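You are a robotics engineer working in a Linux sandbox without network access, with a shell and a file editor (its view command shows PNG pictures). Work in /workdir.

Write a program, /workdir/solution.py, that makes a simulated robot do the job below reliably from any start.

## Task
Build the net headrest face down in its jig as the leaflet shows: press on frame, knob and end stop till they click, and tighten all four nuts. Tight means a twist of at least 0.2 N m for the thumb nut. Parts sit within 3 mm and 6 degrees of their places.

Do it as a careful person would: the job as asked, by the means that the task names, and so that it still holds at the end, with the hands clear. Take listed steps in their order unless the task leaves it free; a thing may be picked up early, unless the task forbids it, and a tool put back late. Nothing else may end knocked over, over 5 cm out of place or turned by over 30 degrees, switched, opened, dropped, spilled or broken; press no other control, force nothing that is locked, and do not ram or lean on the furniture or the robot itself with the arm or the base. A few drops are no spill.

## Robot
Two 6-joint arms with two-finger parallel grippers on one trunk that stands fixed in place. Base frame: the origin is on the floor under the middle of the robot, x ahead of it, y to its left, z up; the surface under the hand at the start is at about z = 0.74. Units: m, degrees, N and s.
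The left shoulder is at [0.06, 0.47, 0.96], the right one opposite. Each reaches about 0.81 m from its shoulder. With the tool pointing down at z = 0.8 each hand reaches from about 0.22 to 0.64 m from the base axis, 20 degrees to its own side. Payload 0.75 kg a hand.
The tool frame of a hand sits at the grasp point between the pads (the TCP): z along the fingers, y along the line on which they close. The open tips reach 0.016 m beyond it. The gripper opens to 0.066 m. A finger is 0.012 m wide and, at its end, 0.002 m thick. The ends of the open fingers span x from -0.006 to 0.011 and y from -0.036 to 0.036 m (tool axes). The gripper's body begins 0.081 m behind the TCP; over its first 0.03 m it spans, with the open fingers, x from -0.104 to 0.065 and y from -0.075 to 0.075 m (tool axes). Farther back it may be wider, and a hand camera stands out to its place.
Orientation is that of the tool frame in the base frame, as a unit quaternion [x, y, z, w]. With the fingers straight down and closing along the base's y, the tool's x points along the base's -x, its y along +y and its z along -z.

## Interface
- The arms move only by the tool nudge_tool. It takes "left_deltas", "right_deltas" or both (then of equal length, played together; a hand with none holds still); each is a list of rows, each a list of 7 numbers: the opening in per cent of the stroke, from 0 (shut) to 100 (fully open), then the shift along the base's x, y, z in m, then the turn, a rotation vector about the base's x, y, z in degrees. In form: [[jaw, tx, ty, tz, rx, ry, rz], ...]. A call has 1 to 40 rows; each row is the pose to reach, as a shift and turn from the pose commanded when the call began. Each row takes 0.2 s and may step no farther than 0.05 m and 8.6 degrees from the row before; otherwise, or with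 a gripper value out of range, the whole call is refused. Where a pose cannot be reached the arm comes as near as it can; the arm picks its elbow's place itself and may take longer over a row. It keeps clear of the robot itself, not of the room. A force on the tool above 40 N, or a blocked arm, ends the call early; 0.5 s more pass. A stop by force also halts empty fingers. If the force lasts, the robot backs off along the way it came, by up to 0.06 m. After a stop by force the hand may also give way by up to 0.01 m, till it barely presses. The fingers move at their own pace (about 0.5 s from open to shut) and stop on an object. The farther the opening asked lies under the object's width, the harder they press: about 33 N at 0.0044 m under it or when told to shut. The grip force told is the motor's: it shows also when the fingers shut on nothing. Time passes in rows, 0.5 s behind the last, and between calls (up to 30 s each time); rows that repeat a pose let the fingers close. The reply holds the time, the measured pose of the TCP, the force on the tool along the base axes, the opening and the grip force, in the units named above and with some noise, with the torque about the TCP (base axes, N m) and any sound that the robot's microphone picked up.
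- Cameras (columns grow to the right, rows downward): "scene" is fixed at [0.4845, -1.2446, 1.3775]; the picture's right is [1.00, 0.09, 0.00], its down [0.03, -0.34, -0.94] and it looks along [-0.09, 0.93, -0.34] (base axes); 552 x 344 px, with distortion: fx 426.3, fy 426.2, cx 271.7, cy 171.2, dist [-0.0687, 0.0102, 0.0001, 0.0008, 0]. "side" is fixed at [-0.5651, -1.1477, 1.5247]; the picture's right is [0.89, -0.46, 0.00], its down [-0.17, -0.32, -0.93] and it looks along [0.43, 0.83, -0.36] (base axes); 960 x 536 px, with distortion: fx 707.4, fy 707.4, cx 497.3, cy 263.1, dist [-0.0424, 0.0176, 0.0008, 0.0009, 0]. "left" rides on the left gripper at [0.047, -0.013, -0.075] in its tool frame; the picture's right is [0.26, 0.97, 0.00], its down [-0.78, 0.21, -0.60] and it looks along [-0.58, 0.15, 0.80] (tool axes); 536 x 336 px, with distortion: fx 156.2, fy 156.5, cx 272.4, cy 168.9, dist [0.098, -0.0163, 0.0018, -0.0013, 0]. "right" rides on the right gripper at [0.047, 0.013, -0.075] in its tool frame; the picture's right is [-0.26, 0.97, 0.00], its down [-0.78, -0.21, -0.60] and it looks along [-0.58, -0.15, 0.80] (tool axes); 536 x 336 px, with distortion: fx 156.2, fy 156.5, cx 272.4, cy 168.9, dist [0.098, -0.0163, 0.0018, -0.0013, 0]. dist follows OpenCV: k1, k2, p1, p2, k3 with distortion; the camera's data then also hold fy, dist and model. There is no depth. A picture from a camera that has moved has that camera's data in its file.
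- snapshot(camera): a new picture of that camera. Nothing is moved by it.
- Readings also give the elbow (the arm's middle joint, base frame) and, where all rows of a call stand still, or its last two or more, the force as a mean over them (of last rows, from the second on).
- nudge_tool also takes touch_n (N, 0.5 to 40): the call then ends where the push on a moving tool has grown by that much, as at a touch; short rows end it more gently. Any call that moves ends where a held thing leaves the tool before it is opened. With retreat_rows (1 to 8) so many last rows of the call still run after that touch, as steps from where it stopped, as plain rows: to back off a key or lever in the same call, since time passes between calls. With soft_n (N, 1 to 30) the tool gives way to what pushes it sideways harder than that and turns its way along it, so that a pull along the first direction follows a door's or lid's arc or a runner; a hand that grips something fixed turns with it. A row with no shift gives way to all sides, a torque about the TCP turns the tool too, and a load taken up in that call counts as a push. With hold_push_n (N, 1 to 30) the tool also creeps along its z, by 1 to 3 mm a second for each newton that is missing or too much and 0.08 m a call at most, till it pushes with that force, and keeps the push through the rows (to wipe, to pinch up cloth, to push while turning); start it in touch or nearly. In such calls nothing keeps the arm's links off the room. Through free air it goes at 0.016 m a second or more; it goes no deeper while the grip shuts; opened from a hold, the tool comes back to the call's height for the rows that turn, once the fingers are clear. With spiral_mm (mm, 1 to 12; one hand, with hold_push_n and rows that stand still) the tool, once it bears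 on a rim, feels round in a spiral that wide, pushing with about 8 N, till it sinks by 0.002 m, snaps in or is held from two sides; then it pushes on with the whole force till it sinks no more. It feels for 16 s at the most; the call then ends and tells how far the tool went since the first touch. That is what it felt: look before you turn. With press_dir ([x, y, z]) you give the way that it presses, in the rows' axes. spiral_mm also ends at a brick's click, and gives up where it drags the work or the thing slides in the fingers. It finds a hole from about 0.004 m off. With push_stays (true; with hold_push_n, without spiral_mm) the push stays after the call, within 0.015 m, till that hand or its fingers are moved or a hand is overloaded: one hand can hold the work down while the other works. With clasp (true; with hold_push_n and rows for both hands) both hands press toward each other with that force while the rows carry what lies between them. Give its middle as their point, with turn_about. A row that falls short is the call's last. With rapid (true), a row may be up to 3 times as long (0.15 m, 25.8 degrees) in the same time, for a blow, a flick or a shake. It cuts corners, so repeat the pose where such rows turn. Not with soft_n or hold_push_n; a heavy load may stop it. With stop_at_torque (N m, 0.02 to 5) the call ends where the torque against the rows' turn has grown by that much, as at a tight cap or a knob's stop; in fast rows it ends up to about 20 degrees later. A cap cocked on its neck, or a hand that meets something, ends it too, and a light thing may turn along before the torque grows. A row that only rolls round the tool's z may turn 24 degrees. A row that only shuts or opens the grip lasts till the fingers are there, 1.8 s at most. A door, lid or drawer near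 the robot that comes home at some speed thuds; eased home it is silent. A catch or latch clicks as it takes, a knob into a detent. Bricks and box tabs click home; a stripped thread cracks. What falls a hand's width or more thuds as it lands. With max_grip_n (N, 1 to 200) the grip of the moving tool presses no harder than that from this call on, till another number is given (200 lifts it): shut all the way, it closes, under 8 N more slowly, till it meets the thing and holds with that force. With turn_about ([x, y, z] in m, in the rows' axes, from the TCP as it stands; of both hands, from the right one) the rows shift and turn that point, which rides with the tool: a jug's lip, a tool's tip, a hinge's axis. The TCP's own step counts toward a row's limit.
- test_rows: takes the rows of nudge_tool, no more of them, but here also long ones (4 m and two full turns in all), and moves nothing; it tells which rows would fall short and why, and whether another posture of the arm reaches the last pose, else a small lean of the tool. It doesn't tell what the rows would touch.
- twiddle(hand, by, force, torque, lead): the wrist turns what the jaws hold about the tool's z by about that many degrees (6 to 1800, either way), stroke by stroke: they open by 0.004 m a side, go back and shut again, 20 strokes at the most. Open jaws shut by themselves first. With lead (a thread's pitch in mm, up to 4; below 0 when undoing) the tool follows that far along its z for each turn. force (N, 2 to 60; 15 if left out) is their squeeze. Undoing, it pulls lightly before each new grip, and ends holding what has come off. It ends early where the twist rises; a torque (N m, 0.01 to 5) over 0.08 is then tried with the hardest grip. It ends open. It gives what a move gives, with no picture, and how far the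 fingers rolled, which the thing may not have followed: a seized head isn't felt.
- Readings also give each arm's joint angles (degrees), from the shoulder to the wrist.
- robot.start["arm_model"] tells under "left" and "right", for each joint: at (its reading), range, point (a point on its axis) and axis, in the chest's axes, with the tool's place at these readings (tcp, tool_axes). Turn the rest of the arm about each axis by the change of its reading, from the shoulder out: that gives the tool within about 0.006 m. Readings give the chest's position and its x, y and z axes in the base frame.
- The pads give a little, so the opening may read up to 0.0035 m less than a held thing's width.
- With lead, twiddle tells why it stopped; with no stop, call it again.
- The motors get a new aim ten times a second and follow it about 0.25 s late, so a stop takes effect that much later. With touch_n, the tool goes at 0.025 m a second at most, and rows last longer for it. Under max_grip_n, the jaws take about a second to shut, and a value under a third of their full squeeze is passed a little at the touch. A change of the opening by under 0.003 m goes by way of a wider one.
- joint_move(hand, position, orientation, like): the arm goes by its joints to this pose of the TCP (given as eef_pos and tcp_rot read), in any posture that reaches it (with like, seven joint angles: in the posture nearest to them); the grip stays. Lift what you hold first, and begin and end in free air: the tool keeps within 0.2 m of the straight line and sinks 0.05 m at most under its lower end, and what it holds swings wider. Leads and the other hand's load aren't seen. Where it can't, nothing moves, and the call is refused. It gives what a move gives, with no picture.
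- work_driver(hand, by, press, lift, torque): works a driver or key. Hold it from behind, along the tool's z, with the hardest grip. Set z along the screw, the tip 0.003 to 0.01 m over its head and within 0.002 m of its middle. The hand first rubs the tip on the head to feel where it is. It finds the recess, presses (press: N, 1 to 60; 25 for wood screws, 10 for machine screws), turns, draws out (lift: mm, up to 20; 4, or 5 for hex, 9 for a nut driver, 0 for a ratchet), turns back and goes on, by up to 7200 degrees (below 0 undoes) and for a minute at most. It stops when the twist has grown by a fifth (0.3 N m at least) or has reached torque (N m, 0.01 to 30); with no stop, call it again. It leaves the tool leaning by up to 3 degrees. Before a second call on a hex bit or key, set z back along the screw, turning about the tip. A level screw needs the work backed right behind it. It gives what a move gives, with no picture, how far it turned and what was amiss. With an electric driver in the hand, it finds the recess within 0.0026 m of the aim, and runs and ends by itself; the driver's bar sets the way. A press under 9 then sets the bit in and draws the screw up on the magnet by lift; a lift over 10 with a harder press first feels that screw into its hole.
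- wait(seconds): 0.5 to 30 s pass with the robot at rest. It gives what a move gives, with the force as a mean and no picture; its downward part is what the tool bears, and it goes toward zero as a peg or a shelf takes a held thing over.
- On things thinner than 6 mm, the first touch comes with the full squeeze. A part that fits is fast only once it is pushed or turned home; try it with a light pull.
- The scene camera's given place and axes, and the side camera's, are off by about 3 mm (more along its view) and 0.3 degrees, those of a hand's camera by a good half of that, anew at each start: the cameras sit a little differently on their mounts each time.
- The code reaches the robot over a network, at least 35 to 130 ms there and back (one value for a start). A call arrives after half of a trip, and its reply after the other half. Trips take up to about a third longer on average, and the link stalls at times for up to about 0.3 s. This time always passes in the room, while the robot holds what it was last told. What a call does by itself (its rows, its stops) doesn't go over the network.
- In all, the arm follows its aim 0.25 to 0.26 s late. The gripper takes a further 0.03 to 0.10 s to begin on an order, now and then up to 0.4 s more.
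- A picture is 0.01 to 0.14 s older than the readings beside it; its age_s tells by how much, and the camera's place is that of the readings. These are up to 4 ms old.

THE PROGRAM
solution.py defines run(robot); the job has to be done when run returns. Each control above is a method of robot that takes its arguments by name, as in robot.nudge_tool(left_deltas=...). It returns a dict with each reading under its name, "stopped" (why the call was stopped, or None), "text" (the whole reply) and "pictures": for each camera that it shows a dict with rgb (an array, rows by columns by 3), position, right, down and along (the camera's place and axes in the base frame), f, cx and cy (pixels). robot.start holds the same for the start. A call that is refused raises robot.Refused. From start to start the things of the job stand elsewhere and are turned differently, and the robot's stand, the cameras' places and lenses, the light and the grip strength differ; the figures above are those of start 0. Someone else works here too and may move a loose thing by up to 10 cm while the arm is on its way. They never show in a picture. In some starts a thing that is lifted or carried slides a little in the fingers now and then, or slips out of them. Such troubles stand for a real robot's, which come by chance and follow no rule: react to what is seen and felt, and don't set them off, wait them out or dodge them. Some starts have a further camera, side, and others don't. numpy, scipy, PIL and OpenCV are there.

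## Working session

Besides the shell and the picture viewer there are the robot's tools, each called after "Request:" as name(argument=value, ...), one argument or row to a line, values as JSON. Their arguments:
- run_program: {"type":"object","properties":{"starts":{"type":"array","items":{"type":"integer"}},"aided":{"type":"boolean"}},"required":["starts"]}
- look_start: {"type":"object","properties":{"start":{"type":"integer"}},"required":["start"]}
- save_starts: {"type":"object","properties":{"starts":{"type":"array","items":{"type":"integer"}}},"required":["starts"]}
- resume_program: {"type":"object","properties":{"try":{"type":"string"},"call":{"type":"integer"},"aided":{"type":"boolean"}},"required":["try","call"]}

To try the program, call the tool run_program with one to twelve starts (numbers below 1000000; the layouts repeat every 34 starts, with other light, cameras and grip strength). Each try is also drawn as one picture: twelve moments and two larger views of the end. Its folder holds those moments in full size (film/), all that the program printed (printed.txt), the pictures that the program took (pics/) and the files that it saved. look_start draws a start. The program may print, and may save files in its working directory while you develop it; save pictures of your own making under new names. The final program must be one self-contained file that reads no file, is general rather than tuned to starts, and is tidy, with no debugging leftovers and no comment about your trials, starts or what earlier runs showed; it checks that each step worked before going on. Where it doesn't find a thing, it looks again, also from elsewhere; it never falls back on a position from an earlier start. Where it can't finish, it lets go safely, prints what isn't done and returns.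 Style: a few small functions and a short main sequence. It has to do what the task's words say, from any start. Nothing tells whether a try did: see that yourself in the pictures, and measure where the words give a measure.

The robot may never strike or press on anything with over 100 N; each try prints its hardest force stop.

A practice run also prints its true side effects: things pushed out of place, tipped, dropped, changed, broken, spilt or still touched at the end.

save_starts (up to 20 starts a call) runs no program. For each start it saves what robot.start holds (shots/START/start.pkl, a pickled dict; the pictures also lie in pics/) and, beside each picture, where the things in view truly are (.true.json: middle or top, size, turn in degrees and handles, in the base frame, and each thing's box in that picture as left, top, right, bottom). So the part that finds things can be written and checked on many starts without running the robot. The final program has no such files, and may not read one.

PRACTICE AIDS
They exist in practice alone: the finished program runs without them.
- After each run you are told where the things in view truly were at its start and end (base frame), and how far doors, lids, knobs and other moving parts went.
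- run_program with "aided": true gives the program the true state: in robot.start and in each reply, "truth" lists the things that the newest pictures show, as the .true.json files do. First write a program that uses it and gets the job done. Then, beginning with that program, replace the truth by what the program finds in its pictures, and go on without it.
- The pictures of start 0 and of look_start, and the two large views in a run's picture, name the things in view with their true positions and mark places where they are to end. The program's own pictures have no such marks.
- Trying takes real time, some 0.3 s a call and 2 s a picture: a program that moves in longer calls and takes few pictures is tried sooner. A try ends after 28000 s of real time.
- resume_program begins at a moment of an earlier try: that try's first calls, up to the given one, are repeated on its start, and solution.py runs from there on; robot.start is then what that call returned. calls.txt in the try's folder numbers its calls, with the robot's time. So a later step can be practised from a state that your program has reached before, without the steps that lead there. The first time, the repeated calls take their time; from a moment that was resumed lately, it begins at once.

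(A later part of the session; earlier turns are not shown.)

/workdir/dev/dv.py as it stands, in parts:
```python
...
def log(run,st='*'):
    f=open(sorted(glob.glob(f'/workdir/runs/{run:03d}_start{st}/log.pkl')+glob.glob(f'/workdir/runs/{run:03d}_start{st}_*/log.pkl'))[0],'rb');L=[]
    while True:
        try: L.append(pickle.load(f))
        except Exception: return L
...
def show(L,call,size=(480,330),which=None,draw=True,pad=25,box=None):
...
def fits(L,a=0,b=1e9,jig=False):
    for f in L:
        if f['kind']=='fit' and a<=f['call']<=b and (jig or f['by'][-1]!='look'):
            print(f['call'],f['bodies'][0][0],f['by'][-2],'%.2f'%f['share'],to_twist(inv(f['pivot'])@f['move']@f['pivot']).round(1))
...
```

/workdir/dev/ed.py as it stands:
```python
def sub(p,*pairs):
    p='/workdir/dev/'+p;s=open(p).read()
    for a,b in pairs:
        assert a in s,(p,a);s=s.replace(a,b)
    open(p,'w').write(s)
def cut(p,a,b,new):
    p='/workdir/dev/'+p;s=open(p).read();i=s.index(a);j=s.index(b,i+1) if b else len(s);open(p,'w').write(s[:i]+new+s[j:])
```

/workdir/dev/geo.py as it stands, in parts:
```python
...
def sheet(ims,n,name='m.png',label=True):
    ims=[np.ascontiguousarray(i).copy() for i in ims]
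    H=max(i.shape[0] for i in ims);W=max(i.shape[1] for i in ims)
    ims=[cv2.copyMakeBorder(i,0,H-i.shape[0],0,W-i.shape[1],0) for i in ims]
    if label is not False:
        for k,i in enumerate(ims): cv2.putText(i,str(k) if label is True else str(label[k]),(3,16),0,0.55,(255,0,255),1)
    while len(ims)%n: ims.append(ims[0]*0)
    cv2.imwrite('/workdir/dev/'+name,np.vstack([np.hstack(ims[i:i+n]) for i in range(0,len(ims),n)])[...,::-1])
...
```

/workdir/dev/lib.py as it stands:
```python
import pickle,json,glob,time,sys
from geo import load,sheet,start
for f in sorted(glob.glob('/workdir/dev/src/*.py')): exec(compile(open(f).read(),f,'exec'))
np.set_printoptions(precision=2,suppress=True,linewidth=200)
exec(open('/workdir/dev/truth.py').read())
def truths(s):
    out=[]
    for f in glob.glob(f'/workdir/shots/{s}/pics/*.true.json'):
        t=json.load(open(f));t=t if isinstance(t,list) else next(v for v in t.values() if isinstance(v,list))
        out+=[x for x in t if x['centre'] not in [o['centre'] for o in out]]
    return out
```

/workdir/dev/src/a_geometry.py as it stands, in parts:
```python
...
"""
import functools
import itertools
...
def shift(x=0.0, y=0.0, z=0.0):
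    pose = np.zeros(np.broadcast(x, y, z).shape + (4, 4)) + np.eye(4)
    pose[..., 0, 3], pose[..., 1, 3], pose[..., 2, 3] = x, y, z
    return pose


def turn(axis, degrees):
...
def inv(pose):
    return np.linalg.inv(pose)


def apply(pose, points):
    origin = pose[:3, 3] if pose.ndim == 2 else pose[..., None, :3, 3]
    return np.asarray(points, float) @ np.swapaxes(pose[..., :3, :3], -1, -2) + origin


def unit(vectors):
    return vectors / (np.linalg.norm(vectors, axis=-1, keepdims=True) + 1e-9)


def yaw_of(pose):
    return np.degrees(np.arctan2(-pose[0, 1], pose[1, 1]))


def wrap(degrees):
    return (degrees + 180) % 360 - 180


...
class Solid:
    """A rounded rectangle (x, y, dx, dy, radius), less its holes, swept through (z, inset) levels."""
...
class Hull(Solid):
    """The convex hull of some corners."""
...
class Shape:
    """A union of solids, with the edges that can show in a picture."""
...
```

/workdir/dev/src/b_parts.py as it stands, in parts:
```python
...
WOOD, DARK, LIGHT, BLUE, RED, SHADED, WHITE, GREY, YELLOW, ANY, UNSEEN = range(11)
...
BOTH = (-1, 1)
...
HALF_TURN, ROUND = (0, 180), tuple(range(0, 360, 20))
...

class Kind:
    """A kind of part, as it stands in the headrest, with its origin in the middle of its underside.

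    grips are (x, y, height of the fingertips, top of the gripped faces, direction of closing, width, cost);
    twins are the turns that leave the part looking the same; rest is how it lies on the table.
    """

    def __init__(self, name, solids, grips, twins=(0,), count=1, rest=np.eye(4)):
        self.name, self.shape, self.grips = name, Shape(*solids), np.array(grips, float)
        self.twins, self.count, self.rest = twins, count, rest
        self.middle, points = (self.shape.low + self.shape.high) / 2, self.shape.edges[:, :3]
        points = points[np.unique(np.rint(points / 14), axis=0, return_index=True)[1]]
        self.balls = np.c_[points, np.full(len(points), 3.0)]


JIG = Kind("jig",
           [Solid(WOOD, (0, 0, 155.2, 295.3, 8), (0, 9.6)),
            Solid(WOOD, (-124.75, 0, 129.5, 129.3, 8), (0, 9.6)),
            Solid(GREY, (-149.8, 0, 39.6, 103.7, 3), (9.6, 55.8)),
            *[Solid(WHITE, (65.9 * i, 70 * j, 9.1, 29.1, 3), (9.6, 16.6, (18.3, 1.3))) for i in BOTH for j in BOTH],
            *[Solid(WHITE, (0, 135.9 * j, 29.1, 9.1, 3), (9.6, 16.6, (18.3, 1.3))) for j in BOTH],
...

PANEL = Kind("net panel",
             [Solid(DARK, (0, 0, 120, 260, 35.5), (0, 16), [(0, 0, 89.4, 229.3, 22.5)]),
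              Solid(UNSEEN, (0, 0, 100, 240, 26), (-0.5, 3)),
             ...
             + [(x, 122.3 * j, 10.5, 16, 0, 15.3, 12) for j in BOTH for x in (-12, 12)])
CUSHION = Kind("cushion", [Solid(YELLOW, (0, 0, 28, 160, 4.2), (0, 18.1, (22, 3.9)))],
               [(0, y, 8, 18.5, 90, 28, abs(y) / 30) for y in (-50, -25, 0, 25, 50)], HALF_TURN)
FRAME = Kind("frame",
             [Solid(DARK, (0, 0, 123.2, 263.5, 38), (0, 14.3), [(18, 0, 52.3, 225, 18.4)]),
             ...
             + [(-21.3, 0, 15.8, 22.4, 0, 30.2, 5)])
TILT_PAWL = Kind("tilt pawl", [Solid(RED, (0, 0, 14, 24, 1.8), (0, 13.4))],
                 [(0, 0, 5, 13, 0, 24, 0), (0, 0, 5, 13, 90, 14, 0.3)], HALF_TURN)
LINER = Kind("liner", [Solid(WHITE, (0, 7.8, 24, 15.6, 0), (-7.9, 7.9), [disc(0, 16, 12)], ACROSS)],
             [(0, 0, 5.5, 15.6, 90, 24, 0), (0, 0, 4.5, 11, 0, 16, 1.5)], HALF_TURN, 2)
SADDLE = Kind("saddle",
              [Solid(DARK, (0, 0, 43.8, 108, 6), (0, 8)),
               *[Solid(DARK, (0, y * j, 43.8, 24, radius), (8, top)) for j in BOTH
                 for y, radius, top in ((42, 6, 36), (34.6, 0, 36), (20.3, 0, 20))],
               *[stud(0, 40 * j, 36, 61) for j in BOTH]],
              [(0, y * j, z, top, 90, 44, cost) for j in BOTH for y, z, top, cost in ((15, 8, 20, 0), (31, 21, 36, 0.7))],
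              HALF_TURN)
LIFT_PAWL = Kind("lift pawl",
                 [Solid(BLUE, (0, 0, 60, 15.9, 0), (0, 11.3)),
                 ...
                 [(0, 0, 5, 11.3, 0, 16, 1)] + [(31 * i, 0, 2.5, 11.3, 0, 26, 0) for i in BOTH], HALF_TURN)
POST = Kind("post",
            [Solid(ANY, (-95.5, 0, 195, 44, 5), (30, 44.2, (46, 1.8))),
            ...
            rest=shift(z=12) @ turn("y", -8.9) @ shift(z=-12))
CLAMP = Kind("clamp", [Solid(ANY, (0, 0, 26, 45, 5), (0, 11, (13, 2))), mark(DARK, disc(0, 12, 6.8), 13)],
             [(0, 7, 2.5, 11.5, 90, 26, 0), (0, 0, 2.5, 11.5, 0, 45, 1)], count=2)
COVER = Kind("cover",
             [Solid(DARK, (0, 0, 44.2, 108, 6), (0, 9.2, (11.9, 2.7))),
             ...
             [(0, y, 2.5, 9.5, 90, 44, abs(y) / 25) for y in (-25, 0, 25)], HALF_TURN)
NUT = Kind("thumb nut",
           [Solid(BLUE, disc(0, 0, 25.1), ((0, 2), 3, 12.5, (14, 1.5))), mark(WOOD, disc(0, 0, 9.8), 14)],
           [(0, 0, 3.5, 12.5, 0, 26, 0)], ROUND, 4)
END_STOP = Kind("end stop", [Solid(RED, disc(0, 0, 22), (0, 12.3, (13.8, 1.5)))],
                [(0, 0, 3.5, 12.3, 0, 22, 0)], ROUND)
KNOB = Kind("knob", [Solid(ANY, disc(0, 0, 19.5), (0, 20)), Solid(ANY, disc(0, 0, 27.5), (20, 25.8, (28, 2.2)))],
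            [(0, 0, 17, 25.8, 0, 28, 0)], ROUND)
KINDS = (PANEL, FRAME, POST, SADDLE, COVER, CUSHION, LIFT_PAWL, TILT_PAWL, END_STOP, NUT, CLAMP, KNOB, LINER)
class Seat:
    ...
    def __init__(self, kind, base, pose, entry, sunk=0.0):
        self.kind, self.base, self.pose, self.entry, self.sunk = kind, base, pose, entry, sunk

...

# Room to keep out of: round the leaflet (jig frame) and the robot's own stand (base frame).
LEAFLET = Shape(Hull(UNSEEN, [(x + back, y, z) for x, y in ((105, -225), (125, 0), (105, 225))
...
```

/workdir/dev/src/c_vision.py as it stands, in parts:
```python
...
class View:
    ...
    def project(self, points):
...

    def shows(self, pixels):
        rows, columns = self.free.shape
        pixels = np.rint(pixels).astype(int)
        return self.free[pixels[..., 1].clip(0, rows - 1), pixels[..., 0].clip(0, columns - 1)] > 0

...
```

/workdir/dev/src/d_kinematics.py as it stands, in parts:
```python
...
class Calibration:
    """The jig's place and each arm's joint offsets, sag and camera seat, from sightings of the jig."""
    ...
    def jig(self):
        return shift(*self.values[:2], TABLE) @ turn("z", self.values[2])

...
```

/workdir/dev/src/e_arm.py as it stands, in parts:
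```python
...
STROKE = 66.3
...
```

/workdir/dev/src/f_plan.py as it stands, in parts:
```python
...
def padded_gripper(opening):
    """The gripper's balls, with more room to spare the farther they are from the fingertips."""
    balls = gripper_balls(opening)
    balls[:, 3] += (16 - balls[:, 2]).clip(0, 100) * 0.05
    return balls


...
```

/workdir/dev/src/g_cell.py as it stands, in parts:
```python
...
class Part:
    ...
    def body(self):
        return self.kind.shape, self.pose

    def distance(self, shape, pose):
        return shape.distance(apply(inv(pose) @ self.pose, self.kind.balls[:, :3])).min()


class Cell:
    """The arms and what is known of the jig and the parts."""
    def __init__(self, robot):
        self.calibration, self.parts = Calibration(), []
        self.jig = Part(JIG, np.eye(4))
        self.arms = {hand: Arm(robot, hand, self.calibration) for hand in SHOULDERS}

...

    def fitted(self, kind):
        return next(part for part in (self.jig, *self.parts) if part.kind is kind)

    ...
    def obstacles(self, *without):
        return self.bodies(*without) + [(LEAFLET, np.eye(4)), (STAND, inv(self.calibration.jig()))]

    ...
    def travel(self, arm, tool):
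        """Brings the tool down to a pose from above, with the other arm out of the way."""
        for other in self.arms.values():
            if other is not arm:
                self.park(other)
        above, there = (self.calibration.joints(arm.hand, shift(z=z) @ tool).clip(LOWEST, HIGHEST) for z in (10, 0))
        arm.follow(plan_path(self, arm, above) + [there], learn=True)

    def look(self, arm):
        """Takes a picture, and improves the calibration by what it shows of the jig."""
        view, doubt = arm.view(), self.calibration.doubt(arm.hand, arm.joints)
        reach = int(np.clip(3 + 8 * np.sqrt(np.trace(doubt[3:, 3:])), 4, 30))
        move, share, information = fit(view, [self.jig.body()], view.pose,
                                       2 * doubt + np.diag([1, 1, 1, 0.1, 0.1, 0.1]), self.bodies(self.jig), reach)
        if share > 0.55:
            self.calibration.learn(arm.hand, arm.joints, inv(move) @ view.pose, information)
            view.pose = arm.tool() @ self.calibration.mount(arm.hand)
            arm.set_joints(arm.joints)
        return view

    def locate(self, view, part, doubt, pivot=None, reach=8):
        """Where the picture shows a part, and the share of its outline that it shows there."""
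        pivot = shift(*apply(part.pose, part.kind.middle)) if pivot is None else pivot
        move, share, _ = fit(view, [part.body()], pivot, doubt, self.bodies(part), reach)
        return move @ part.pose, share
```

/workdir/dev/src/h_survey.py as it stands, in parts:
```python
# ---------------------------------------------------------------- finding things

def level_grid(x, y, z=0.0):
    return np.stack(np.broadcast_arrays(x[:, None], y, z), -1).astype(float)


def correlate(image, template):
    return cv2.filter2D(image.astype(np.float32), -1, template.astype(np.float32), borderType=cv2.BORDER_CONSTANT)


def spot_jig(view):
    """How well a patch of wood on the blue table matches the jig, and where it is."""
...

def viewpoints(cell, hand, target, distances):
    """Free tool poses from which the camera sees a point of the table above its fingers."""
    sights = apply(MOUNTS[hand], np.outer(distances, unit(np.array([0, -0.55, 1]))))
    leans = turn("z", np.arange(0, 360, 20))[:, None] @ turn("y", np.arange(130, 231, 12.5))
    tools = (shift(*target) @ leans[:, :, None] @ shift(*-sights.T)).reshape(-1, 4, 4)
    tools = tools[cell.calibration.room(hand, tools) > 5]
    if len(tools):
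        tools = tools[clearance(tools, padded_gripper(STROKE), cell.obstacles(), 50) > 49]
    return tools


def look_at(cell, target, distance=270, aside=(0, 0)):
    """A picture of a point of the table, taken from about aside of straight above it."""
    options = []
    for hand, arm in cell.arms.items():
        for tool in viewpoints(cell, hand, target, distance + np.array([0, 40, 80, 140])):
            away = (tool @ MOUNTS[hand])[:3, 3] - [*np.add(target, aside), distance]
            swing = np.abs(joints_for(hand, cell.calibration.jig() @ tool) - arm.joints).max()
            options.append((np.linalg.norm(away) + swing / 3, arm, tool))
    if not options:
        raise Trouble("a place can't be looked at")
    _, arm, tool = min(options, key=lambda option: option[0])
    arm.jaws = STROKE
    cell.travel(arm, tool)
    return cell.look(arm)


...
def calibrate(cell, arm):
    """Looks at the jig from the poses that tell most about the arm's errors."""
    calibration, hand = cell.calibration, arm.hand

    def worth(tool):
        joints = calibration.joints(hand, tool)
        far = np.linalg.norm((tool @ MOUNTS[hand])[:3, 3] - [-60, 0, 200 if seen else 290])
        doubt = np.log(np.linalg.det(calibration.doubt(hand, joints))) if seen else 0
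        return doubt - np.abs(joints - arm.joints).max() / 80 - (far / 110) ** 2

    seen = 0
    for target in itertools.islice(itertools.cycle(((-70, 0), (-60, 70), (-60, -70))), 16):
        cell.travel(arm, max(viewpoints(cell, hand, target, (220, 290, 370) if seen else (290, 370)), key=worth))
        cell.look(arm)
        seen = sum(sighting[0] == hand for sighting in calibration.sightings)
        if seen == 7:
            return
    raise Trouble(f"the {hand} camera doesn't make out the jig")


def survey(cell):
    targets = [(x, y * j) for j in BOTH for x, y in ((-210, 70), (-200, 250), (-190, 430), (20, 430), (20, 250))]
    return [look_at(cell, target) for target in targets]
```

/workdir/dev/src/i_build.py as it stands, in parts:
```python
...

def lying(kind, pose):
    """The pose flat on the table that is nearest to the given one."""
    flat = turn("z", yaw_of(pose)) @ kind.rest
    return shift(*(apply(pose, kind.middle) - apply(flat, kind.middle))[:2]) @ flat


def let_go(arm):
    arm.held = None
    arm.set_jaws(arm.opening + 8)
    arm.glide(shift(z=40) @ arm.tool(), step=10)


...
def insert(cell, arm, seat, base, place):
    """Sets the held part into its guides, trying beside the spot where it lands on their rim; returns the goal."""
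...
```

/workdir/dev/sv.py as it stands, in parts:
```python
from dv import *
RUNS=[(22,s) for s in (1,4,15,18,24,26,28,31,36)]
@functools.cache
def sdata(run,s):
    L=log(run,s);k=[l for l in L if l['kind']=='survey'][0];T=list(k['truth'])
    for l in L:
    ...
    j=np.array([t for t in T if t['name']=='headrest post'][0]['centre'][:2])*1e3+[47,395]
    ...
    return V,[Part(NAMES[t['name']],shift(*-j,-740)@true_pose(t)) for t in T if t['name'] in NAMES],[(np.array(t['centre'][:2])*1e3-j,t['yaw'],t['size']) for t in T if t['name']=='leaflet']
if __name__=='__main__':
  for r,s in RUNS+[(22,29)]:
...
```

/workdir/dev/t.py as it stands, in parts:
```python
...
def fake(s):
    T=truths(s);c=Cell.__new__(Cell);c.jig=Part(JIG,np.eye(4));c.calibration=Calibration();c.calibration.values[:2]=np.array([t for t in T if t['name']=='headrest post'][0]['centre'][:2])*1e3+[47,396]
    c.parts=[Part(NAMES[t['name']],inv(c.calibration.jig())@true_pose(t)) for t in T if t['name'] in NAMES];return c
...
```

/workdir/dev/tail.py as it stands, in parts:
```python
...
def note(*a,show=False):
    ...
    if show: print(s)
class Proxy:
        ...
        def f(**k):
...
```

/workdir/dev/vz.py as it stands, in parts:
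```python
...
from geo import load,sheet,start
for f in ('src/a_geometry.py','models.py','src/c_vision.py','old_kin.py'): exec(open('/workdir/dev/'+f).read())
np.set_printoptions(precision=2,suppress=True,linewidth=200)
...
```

View /workdir/dev/m.png

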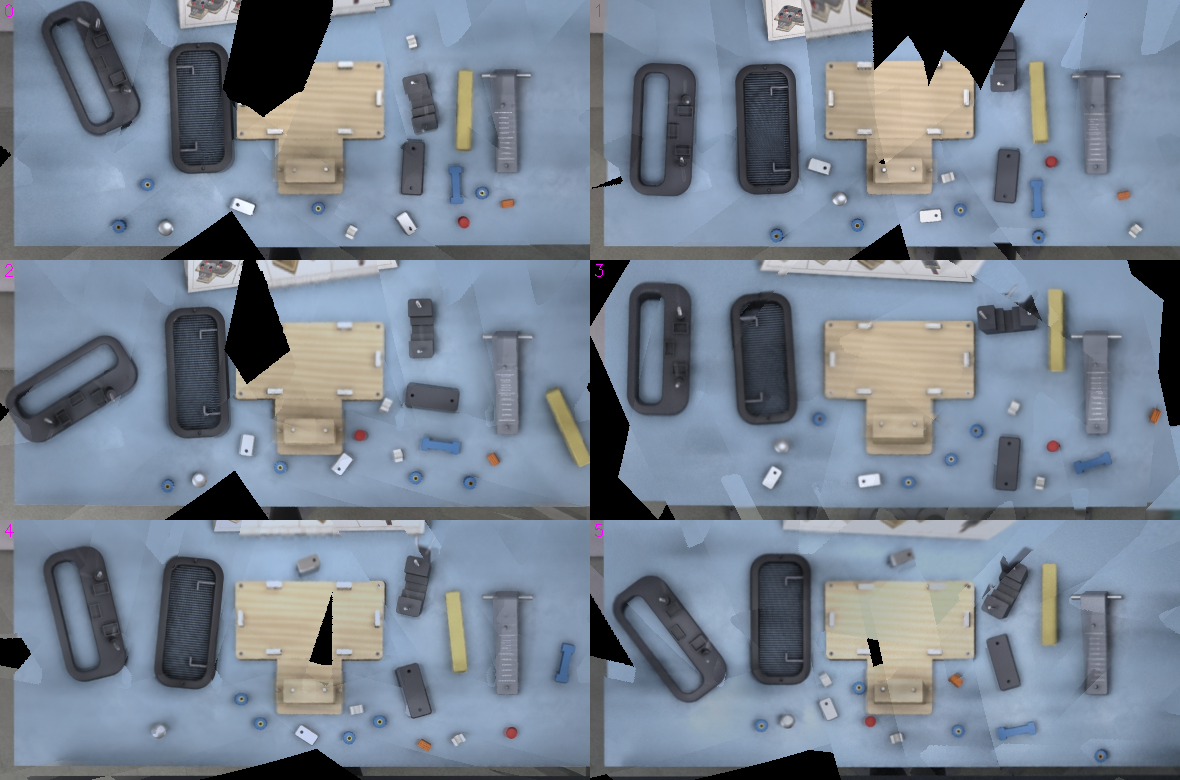

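```bash
cd /workdir/dev; cat > /tmp/e.py <<'EOF'
import sys;sys.path.insert(0,'/workdir/dev')
from ed import *
sub('src/h_survey.py',('''def viewpoints(''','''def top_view(views, grid):
    """Lightness, warmth and redness against the table's own at the points of a grid, and how well each is seen."""
    total, weights = 0, 1e-6
    for view in views:
        rays, pixels = view.pose[:3, 3] - grid, view.project(grid)
        weight = view.shows(pixels) * unit(rays)[..., 2] ** 6 * 270 ** 2 / (rays ** 2).sum(-1)
        total, weights = total + view.colours(pixels) / view.table_colour * weight[..., None], weights + weight
    tones = np.log((total + 1e-6) / weights[..., None] + 0.01)
    return tones @ [(1 / 3, 1, 1), (1 / 3, 0, -2), (1 / 3, -1, 1)], weights


def likeness(tones, ranges):
    low, high = np.transpose(ranges)
    return (0.5 + np.minimum(tones - low, high - tones) / [0.2, 0.07, 0.15]).min(-1).clip(0, 1)


@functools.cache
def footprint(kind):
    """A template that is positive on the part, seen from above, and negative round it."""
    steps = np.arange(0, np.linalg.norm(kind.shape.high[:2] - kind.middle[:2]) + 12, GRAIN)
    steps = np.r_[-steps[:0:-1], steps]
    covered = np.any([kind.shape.distance(level_grid(steps + kind.middle[0], steps + kind.middle[1], z)) < 0
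                      for z in np.arange(2, kind.shape.high[2], 5)], axis=0)
    ring = (cv2.dilate(covered.astype(np.uint8), cv2.getStructuringElement(cv2.MORPH_ELLIPSE, (9, 9))) > 0) & ~covered
    return covered / covered.sum() - ring / ring.sum()


def matches(views, kind):
    """The places where the table best shows a kind's colour and footprint, as (score, pose)."""
    grid, template = level_grid(*TABLE_AXES, kind.look.height), footprint(kind)
    like = likeness(top_view(views, grid)[0], kind.look.tones) * (JIG.shape.distance(level_grid(*TABLE_AXES, 5)) > 0)
    yaws, middle = np.arange(0, 360 / len(kind.twins), min(20, 900 / len(template))), (len(template) // 2,) * 2
    scores = np.array([correlate(like, cv2.warpAffine(template, cv2.getRotationMatrix2D(middle, yaw, 1), None))
                       for yaw in yaws])
    best = scores.max(0)
    for _ in range(kind.count + 3):
        i, j = np.unravel_index(best.argmax(), best.shape)
        if best[i, j] > 0.3:
            place = shift(*grid[i, j, :2]) @ turn("z", yaws[scores[:, i, j].argmax()])
            yield best[i, j], place @ shift(*-kind.middle[:2]) @ kind.rest
        cv2.circle(best, (int(j), int(i)), len(template) // 3 + 3, 0, -1)


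def lying(kind, pose):
    """The pose flat on the table that is nearest to the given one."""
    flat = turn("z", yaw_of(pose)) @ kind.rest
    return shift(*(apply(pose, kind.middle) - apply(flat, kind.middle))[:2]) @ flat


def best_views(views, part):
    def worth(view):
        shown = view.shows(view.project(apply(part.pose, part.kind.balls[:, :3]))).mean()
        return shown ** 2 / np.linalg.norm(view.pose[:3, 3] - apply(part.pose, part.kind.middle))

    return [view for view in sorted(views, key=worth)[:-4:-1] if worth(view) >= 0.5 * max(map(worth, views))]


def turned_round(views, part):
    """Whether the light marks that tell a part's ends apart show at the wrong end."""
    if not len(part.kind.look.marks):
        return False
    tones, weights = top_view(views, apply(part.pose @ turn("z", HALF_TURN), part.kind.look.marks))
    note('ends', part.kind.name, np.average(tones[0, :, 0] - tones[1, :, 0], weights=weights.min(0)))
    return np.average(tones[0, :, 0] - tones[1, :, 0], weights=weights.min(0)) < 0


def examine(cell, views, part):
    """Improves a loose part's pose from the pictures that show it best; returns how well its outline fits."""
    shares = []
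    for view in best_views(views, part)[::-1]:
        pose, share = cell.locate(view, part, [3, 3, 0.3, 0.2, 0.2, 5], reach=6)
        shares.append(share)
        if share > 0.45:
            part.pose = lying(part.kind, pose)
    if turned_round([view], part):
        part.pose = part.pose @ turn("z", 180)
    return np.mean(shares)


def recognise(cell, views):
    """Adds the missing parts that the pictures show on the table."""
    found = []
    for kind in cell.missing():
        for score, pose in matches(views, kind):
            part = Part(kind, pose)
            found.append((score + examine(cell, views, part), part))
    for score, part in sorted(found, key=lambda item: -item[0]):
        apart = all(min(other.distance(*part.body()), part.distance(*other.body())) > 1 for other in cell.parts)
        note('found', part.kind.name, score, part.pose[:2, 3], apart)
        if score > 1.0 and apart and part.kind in cell.missing():
            cell.parts.append(part)


def viewpoints('''),('''finding things
''','''finding things

GRAIN = 2.0
TABLE_AXES = np.arange(-310, 230, GRAIN), np.arange(-610, 610, GRAIN)

'''),('''    arm.jaws = STROKE
    cell.travel(arm, tool)''','''    arm.jaws = 4
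    cell.travel(arm, tool)'''),('padded_gripper(STROKE)','padded_gripper(4)'),('    seen = 0\n','    seen, arm.jaws = 0, 4\n'),
('''        cell.look(arm)
        seen =''','''        view = arm.view()
        if not seen:
            view.pose = shift(*-spot_jig(view)[1]) @ view.pose
        cell.look(arm, view)
        seen ='''))
cut('src/h_survey.py','def survey',None,'''def survey(cell):
    """Pictures of the whole table."""
    targets = ((-210, 70), (-200, 250), (-190, 440), (40, 440), (60, 240), (100, 60))
    views = [look_at(cell, (x, y * j)) for j in BOTH for x, y in targets]
    grid = level_grid(np.arange(-270, 131, 20), np.arange(-520, 521, 20))
    for aside in ((-60, 0), (0, 60), (0, -60), (-60, 0)):
        seen = top_view(views, grid)[1] + (JIG.shape.distance(grid) < 5)
        if seen.min() < 0.1:
            views.append(look_at(cell, grid.reshape(-1, 3)[seen.argmin(), :2], aside=aside))
    return views


''')
cut('src/i_build.py','def lying','def let_go','')
sub('src/g_cell.py',('''    def look(self, arm):
        """Takes a picture, and improves the calibration by what it shows of the jig."""
        view, doubt = arm.view(),''','''    def look(self, arm, view=None):
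        """Takes a picture, and improves the calibration by what it shows of the jig."""
        view, doubt = view or arm.view(),'''),('''    def fitted(''','''    def missing(self):
        return [kind for kind in KINDS if sum(part.kind is kind for part in self.parts) < kind.count]

    def fitted('''),('(LEAFLET, np.eye(4))','(LEAFLET_ROOM, self.leaflet)'),('self.jig = Part(JIG, np.eye(4))','self.jig, self.leaflet = Part(JIG, np.eye(4)), shift(140)'))
sub('src/c_vision.py',('''    def shows(''','''    @functools.cached_property
    def table_colour(self):
        colours = self.rgb[self.free > 0]
        red, green, blue = colours.T
        bluish = (blue - red > 0.04 * (blue + red + 20)) & (blue > green) & (red > 0.3 * np.percentile(red, 95))
        return np.median(colours[bluish] if bluish.any() else colours, axis=0)

    def shows('''))
sub('src/b_parts.py',('''class Kind:''','''Look = collections.namedtuple("Look", "height tones marks", defaults=[()])
Look.__doc__ = """The height of what shows of a part from above, the ranges of its lightness, warmth and redness
against the table's, and points that are lighter than they would be with the part turned round."""
BLACK, STEEL, PALE = (((low, high), (0.08, 0.45), (-0.2, 0.3)) for low, high in ((-9, -0.28), (-0.5, 0.4), (-0.4, 9)))
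COBALT, SPONGE = ((-0.8, 9), (-9, -0.12), (-9, 9)), ((-0.7, 9), (0.5, 1.05), (-9, -0.2))
ORANGE, SCARLET = ((-9, 9), (0.8, 9), (-0.3, 0.4)), ((-9, 9), (0.6, 9), (0.45, 9))


class Kind:'''),('def __init__(self, name, solids, grips,','def __init__(self, name, look, solids, grips,'),
('self.twins, self.count, self.rest = twins, count, rest','self.look, self.twins, self.count, self.rest = look, twins, count, rest'),
('Kind("jig",','Kind("jig", None,'),('Kind("net panel",','''Kind("net panel",
             Look(14, ((-9, -0.35), (-9, 0.45), (-9, 9)), [(x, 83.5 * j, 13) for x in (-36, -28, -20, -12) for j in BOTH]),'''),
('Kind("cushion", [','Kind("cushion", Look(18, SPONGE), ['),('Kind("frame",','Kind("frame", Look(12, BLACK),'),('Kind("tilt pawl", [','Kind("tilt pawl", Look(10, ORANGE), ['),
('Kind("liner", [','Kind("liner", Look(12, PALE), ['),('Kind("saddle",','Kind("saddle", Look(22, BLACK),'),('Kind("lift pawl",','Kind("lift pawl", Look(9, COBALT),'),
('Kind("post",','Kind("post", Look(25, STEEL),'),('Kind("clamp", [','Kind("clamp", Look(11, PALE, [(x, y, 13) for x in BOTH for y in (-13, -11)]),\n             ['),('Kind("cover",','Kind("cover", Look(9, BLACK),'),('Kind("thumb nut",','Kind("thumb nut", Look(11, COBALT),'),
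('Kind("end stop", [','Kind("end stop", Look(11, SCARLET), ['),('Kind("knob", [','Kind("knob", Look(25, PALE),\n            ['))
cut('src/b_parts.py','# Room to keep out of','STAND =','''# The leaflet's foot, and room to keep out of: round the leaflet and round the robot's own stand (base frame).
LEAFLET = Kind("leaflet", Look(8, PALE), [Solid(UNSEEN, (10, 0, 20, 430, 0), (0, 5))], [], HALF_TURN)
LEAFLET_ROOM = Shape(Hull(UNSEEN, [(x, 225 * j, z) for j in BOTH for x, z in ((-6, 0), (88, 270), (250, 0), (250, 270))]))
''')
sub('src/a_geometry.py',('import functools','import collections\nimport functools'))
sub('t.py',('c.calibration=Calibration();','c.leaflet=shift(150);c.calibration=Calibration();'))
sub('lib.py',("def truths","def note(*a,**k): NOTES.append(a)\nNOTES=[]\ndef truths"))
EOF
python /tmp/e.py; cat > rec.py <<'EOF'
from sv import *
def fakecell():
    c=Cell.__new__(Cell);c.jig=Part(JIG,np.eye(4));c.parts=[];return c
if __name__=='__main__':
 for r,s in eval(sys.argv[1]):
    V,P,F=sdata(r,s);c=fakecell();t0=time.time();NOTES.clear();recognise(c,V);o=[]
    sc={id(n[3].base):n[2] for n in NOTES if n[0]=='found'}
    for p in sorted(c.parts,key=lambda p:KINDS.index(p.kind)):
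        q=min(P,key=lambda q:np.linalg.norm((q.pose-p.pose)[:2,3]));d=np.linalg.norm((q.pose-p.pose)[:2,3]);a=min(abs(wrap(yaw_of(q.pose)-yaw_of(p.pose)+t)) for t in p.kind.twins)*(p.kind.twins!=ROUND)
        me=[n[2] for n in NOTES if n[0]=='found' and n[1]==p.kind.name and np.allclose(n[3],p.pose[:2,3])][0]
        riv=max([n[2] for n in NOTES if n[0]=='found' and n[1]!=p.kind.name and np.linalg.norm(n[3]-p.pose[:2,3])<25]+[0])
        o.append(f"{p.kind.name.split()[-1][:4]} {me:.1f}"+(f"/{riv:.1f}" if riv>me-.35 else '')+('' if (d<6 and a<8 and q.kind is p.kind) or (p.kind is NUT and d>25) else f" !!{d:.0f},{a:.0f}"))
    print(s,*o,[k.name for k in c.missing()],'%.0fs'%(time.time()-t0),'ends',[round(abs(n[2]),2) for n in NOTES if n[0]=='ends' and n[1]=='net panel'][:1],'ghost',[(n[1][-4:],round(float(n[2]),1)) for n in NOTES if n[0]=='found' and n[4] and n[2]>.85 and not any(np.allclose(n[3],p.pose[:2,3]) for p in c.parts)],[('%.2f'%a,p[:2,3].round(),round(yaw_of(p))) for a,p in matches(V,LEAFLET)][:1])
EOF
python rec.py RUNS
```

```text
1 pane 1.1/0.8 !!8,175 fram 1.6 post 1.3 sadd 1.4/1.1 cove 1.7 cush 1.4 pawl 1.5 pawl 1.7 stop 1.8 nut 1.4 nut 1.4 nut 1.3 nut 1.3 clam 1.4 clam 1.3/1.1 knob 1.5 line 1.4 line 1.4/1.2 [] 9s ends [np.float64(0.06)] ghost [('lamp', 1.0)] [('0.45', array([-132.,  590.]), 91)]
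4 pane 1.4 fram 1.6 post 1.3 sadd 1.4/1.2 cove 1.7 cush 1.7 pawl 1.5 pawl 1.7 stop 1.8 nut 1.4 nut 1.3 nut 1.3 nut 1.3 clam 1.3/1.1 clam 1.3/1.0 knob 1.5 line 1.5 line 1.3/1.0 [] 11s ends [np.float64(0.68)] ghost [] [('0.62', array([-312.,  394.]), 0)]
15 fram 1.4 post 1.3 sadd 1.4/1.2 cove 1.6 cush 1.7 pawl 1.5 pawl 1.8 stop 1.8 nut 1.4 nut 1.4 nut 1.3 nut 1.3 clam 1.3 clam 1.1 !!1,14 knob 1.5 ['net panel', 'liner'] 10s ends [np.float64(0.01)] ghost [('knob', 1.1), ('knob', 1.0), ('anel', 1.0), ('iner', 0.9), ('rame', 0.9), ('lamp', 0.9)] [('0.74', array([-312.,  394.]), 0)]
18 pane 1.2/0.8 fram 1.4 post 1.4 sadd 1.3/1.1 cove 1.8 cush 1.6 pawl 1.5 pawl 1.6 stop 1.7 nut 1.4 nut 1.3 nut 1.2 nut 1.2 clam 1.4 clam 1.3/1.0 knob 1.3 line 1.1/1.2 !!6,90 ['liner'] 12s ends [np.float64(0.44)] ghost [('knob', 1.2), ('knob', 1.1), ('iner', 1.0), ('iner', 0.9)] [('0.38', array([186.,  64.]), 178)]
24 pane 1.5 fram 1.6 post 1.3 sadd 1.4/1.1 cove 1.8 cush 1.5 pawl 1.4 pawl 1.8 stop 1.8 nut 1.4 nut 1.4 nut 1.3 nut 1.3 clam 1.5 clam 1.2 knob 1.5 line 1.5 line 1.1 !!78,29 [] 10s ends [np.float64(0.7)] ghost [('knob', 1.1), ('iner', 0.9)] [('0.84', array([-312.,  394.]), 0)]
26 pane 1.3 fram 1.5 post 1.4 sadd 1.4/1.0 cove 1.6 cush 1.6 pawl 1.5 pawl 1.7 stop 1.8 nut 1.3 nut 1.3 nut 1.2 nut 1.1 clam 1.5 clam 1.3 knob 1.3 line 1.3/1.0 line 1.2 [] 10s ends [np.float64(0.42)] ghost [('iner', 0.9)] [('0.39', array([190.,  20.]), 178)]
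28 pane 1.5 fram 1.6 post 1.3 sadd 1.1/1.1 cove 1.8 cush 1.7 pawl 1.6 pawl 1.6 stop 1.7 nut 1.4 nut 1.4 nut 1.3 nut 1.3 clam 1.4 clam 1.1 !!1,10 knob 1.4 line 1.3/1.1 line 1.1 !!82,80 [] 11s ends [np.float64(0.78)] ghost [('knob', 1.2), ('over', 1.1), ('iner', 0.9), ('lamp', 0.9)] [('0.83', array([-312.,  394.]), 0)]
31 pane 1.3 fram 1.5 post 1.4 sadd 1.2/1.0 cove 1.7 cush 1.5 pawl 1.5 pawl 1.8 stop 1.8 nut 1.3 nut 1.3 nut 1.3 nut 1.2 clam 1.5 clam 1.3 knob 1.3 line 1.3/1.1 line 1.1 !!36,45 [] 11s ends [np.float64(0.39)] ghost [('knob', 0.9)] []
36 pane 1.4 fram 1.6 post 1.3 cove 1.7 cush 1.7 pawl 1.5 pawl 1.7 stop 1.8 nut 1.3 nut 1.3 nut 1.2 nut 1.1 clam 1.4 clam 1.3 knob 1.6 line 1.1/1.0 !!6,88 ['saddle', 'liner'] 11s ends [np.float64(0.35)] ghost [('knob', 1.1), ('iner', 0.9), ('knob', 0.9), ('iner', 0.9)] [('0.71', array([ 14., 592.]), 91)]
```

```bash
cd /workdir/dev; cat > q.py <<'EOF'
from rec import *
ims=[];lab=[]
for s,kinds in ((15,(LINER,CLAMP)),(18,(LINER,)),(24,(LINER,)),(28,(LINER,SADDLE)),(31,(LINER,)),(36,(LINER,SADDLE))):
    V,P,_=sdata(22,s)
    for p in P:
        if p.kind in kinds:
            R=40 if p.kind is not SADDLE else 80
            g=level_grid(p.pose[0,3]+np.linspace(-R,R,90),p.pose[1,3]+np.linspace(-R,R,90),p.kind.look.height);t,w=top_view(V,g)
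            rgb=(np.exp(t@inv(np.array([(1 / 3, 1, 1), (1 / 3, 0, -2), (1 / 3, -1, 1)])))*[130,150,175]).clip(0,255).astype('u1')
            v=best_views(V,p)[0];u=v.project(apply(p.pose,p.kind.middle));im=cv2.resize(cv2.getRectSubPix(v.rgb.astype('u1'),(R,R),tuple(map(float,u))),(180,180),interpolation=2)
            ims.append(np.vstack([np.hstack([rgb,np.dstack([likeness(t,p.kind.look.tones)*255]*3).astype('u1')]),im]));lab.append(f'{s} {w[45,45]:.2f}')
sheet(ims,8,label=lab)
EOF
python q.py
```

```text
(no output)
```

View /workdir/dev/m.png

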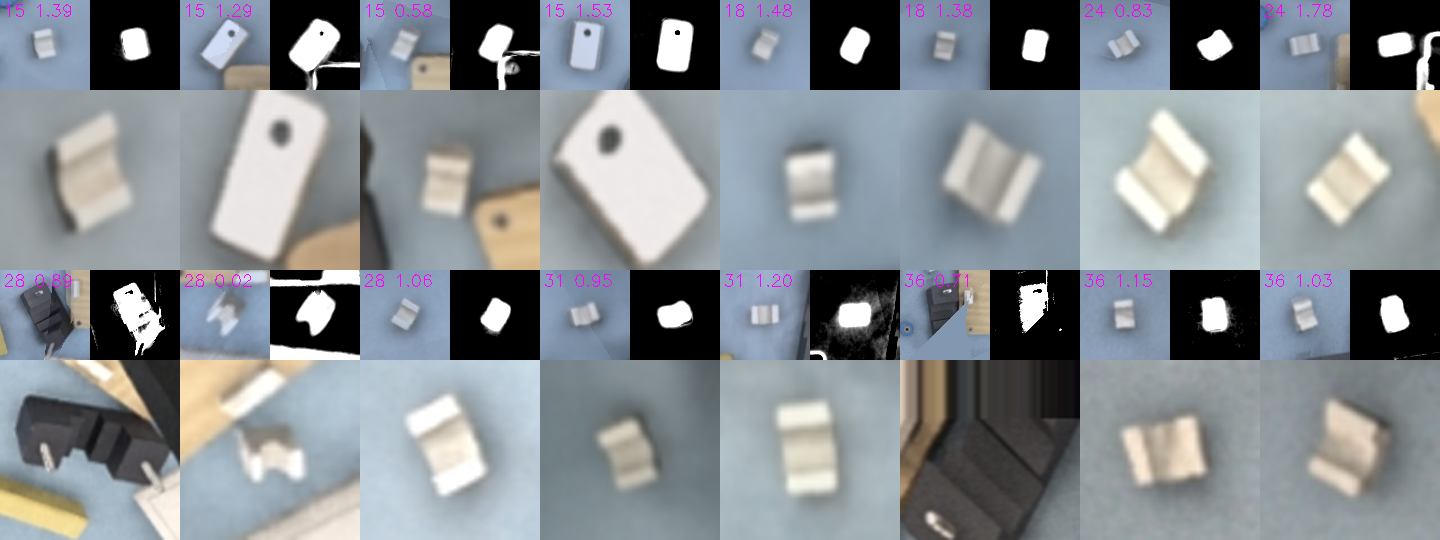

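```bash
cd /workdir/dev; cat > /tmp/e.py <<'EOF'
import sys;sys.path.insert(0,'/workdir/dev')
from ed import *
sub('src/h_survey.py',('''    ring = (cv2.dilate(covered.astype(np.uint8), cv2.getStructuringElement(cv2.MORPH_ELLIPSE, (9, 9))) > 0) & ~covered
''','''    gap = GRAIN * cv2.distanceTransform(np.uint8(~covered), cv2.DIST_L2, 5)
    ring = (gap / 2 - 1.5).clip(0, 1) * (gap < 9)
'''),('5)) > 0)','5)) > 3)'),('kind.count + 3','kind.count + 5'))
sub('src/b_parts.py',('(0.08, 0.45)','(0.09, 0.45)'),('BLACK, STEEL, PALE = (((low, high), (0.09, 0.45), (-0.2, 0.3)) for low, high in ((-9, -0.28), (-0.5, 0.4), (-0.4, 9)))',
'BLACK, STEEL = ((-9, -0.3), (0.02, 0.45), (-0.2, 0.3)), ((-0.5, 0.4), (0.07, 0.45), (-0.2, 0.3))\nPALE = (-0.4, 9), (0.1, 0.45), (-0.2, 0.3)'))
EOF
python /tmp/e.py; sed -i "s/,\[('%.2f'%a,p.*$/)/; s/round(abs(n\[2\]),2)/round(float(abs(n[2])),2)/" rec.py; python rec.py RUNS
```

```text
1 pane 1.5 fram 1.5 post 1.4 sadd 1.4/1.1 cove 1.8 cush 1.5 pawl 1.7 pawl 1.8 stop 1.8 nut 1.5 nut 1.5 nut 1.4 nut 1.4 clam 1.4/1.1 clam 1.3/1.2 knob 1.6 line 1.7 line 1.7 [] 11s ends [0.75] ghost [('lamp', 1.1), ('iner', 1.0), ('iner', 1.0), ('iner', 0.9), ('knob', 0.9)]
4 pane 1.7 fram 1.6 post 1.4 sadd 1.1/0.9 !!3,15 cove 1.8 cush 1.7 pawl 1.7 pawl 1.7 stop 1.8 nut 1.5 nut 1.5 nut 1.5 nut 1.4 clam 1.4/1.2 clam 1.3/1.2 knob 1.6/1.2 line 1.8 line 1.6 [] 11s ends [0.66] ghost []
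15 pane 1.4 fram 1.4 post 1.4 sadd 1.4/1.1 cove 1.6 cush 1.8 pawl 1.6 pawl 1.8 stop 1.8 nut 1.5 nut 1.5 nut 1.5 nut 1.4 clam 1.4 clam 1.3 knob 1.5 line 1.6/1.3 line 1.5/1.2 [] 11s ends [0.89] ghost [('iner', 1.0), ('lamp', 0.9), ('lamp', 0.9), ('iner', 0.9), ('knob', 0.9)]
18 pane 1.3 fram 1.4 post 1.5 sadd 1.3 cove 1.8 cush 1.6 pawl 1.7 pawl 1.8 stop 1.7 nut 1.5 nut 1.5 nut 1.4 nut 1.4 clam 1.5/1.2 clam 1.3/1.2 knob 1.5 line 1.6 line 1.6 [] 11s ends [0.44] ghost [('iner', 1.0), ('knob', 0.9)]
24 pane 1.5 fram 1.5 post 1.4 sadd 1.4/1.1 cove 1.7 cush 1.5 pawl 1.6 pawl 1.9 stop 1.8 nut 1.5 nut 1.5 nut 1.4 nut 1.4 clam 1.6 clam 1.1 knob 1.5 line 1.8 line 1.7 [] 10s ends [0.69] ghost [('iner', 0.9), ('iner', 0.9), ('iner', 0.9), ('knob', 0.9), ('lamp', 0.9)]
26 pane 1.4 fram 1.5 post 1.5 sadd 1.3 cove 1.7 cush 1.6 pawl 1.6 pawl 1.8 stop 1.8 nut 1.4 nut 1.4 nut 1.4 nut 1.3 clam 1.6 clam 1.4 knob 1.5/1.2 line 1.6 line 1.6 [] 12s ends [0.48] ghost [('iner', 1.0), ('lamp', 1.0), ('iner', 0.9), ('iner', 0.9), ('knob', 0.9)]
28 pane 1.6 fram 1.5 post 1.4 sadd 1.1/1.1 cove 1.9 cush 1.7 pawl 1.7 pawl 1.7 stop 1.8 nut 1.5 nut 1.5 nut 1.4 nut 1.4 clam 1.5 clam 1.3/1.0 !!1,10 knob 1.5 line 1.6 line 1.4/1.2 [] 10s ends [0.78] ghost [('iner', 1.1), ('lamp', 1.0), ('iner', 0.9), ('knob', 0.9), ('lamp', 0.9)]
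31 pane 1.6 fram 1.4 post 1.4 sadd 1.2/1.0 cove 1.8 cush 1.5 pawl 1.7 pawl 1.8 stop 1.8 nut 1.5 nut 1.4 nut 1.4 nut 1.4 clam 1.5 clam 1.4/1.1 knob 1.4/1.1 line 1.6 line 1.6 [] 11s ends [0.39] ghost [('iner', 1.0), ('lamp', 1.0), ('lamp', 1.0), ('lamp', 0.9), ('knob', 0.9)]
36 pane 1.6 fram 1.6 post 1.4 cove 1.6 cush 1.8 pawl 1.7 pawl 1.7 stop 1.8 nut 1.4 nut 1.4 nut 1.4 nut 1.2 clam 1.5 clam 1.4 knob 1.7 line 1.5/1.3 line 1.5 ['saddle'] 9s ends [0.34] ghost [('iner', 1.1), ('knob', 1.0), ('iner', 1.0), ('iner', 0.9)]
```

```bash
cd /workdir/dev; cat > q.py <<'EOF'
from dv import *
ims=[]
L=log(16,16)
for c in views(L,270,316):
    F=[f for f in L if f['kind']=='fit' and f['pic']==c];w=[i for i,f in enumerate(F) if f['bodies'][0][0]=='clamp']
    if w: ims.append(show(L,c,(310,250),which=w[0],pad=12))
sheet([ims[i] for i in (0,2,3,5,8,9,10,11,12,len(ims)-1)],5,label=False)
EOF
python q.py
```

```text
(no output)
```

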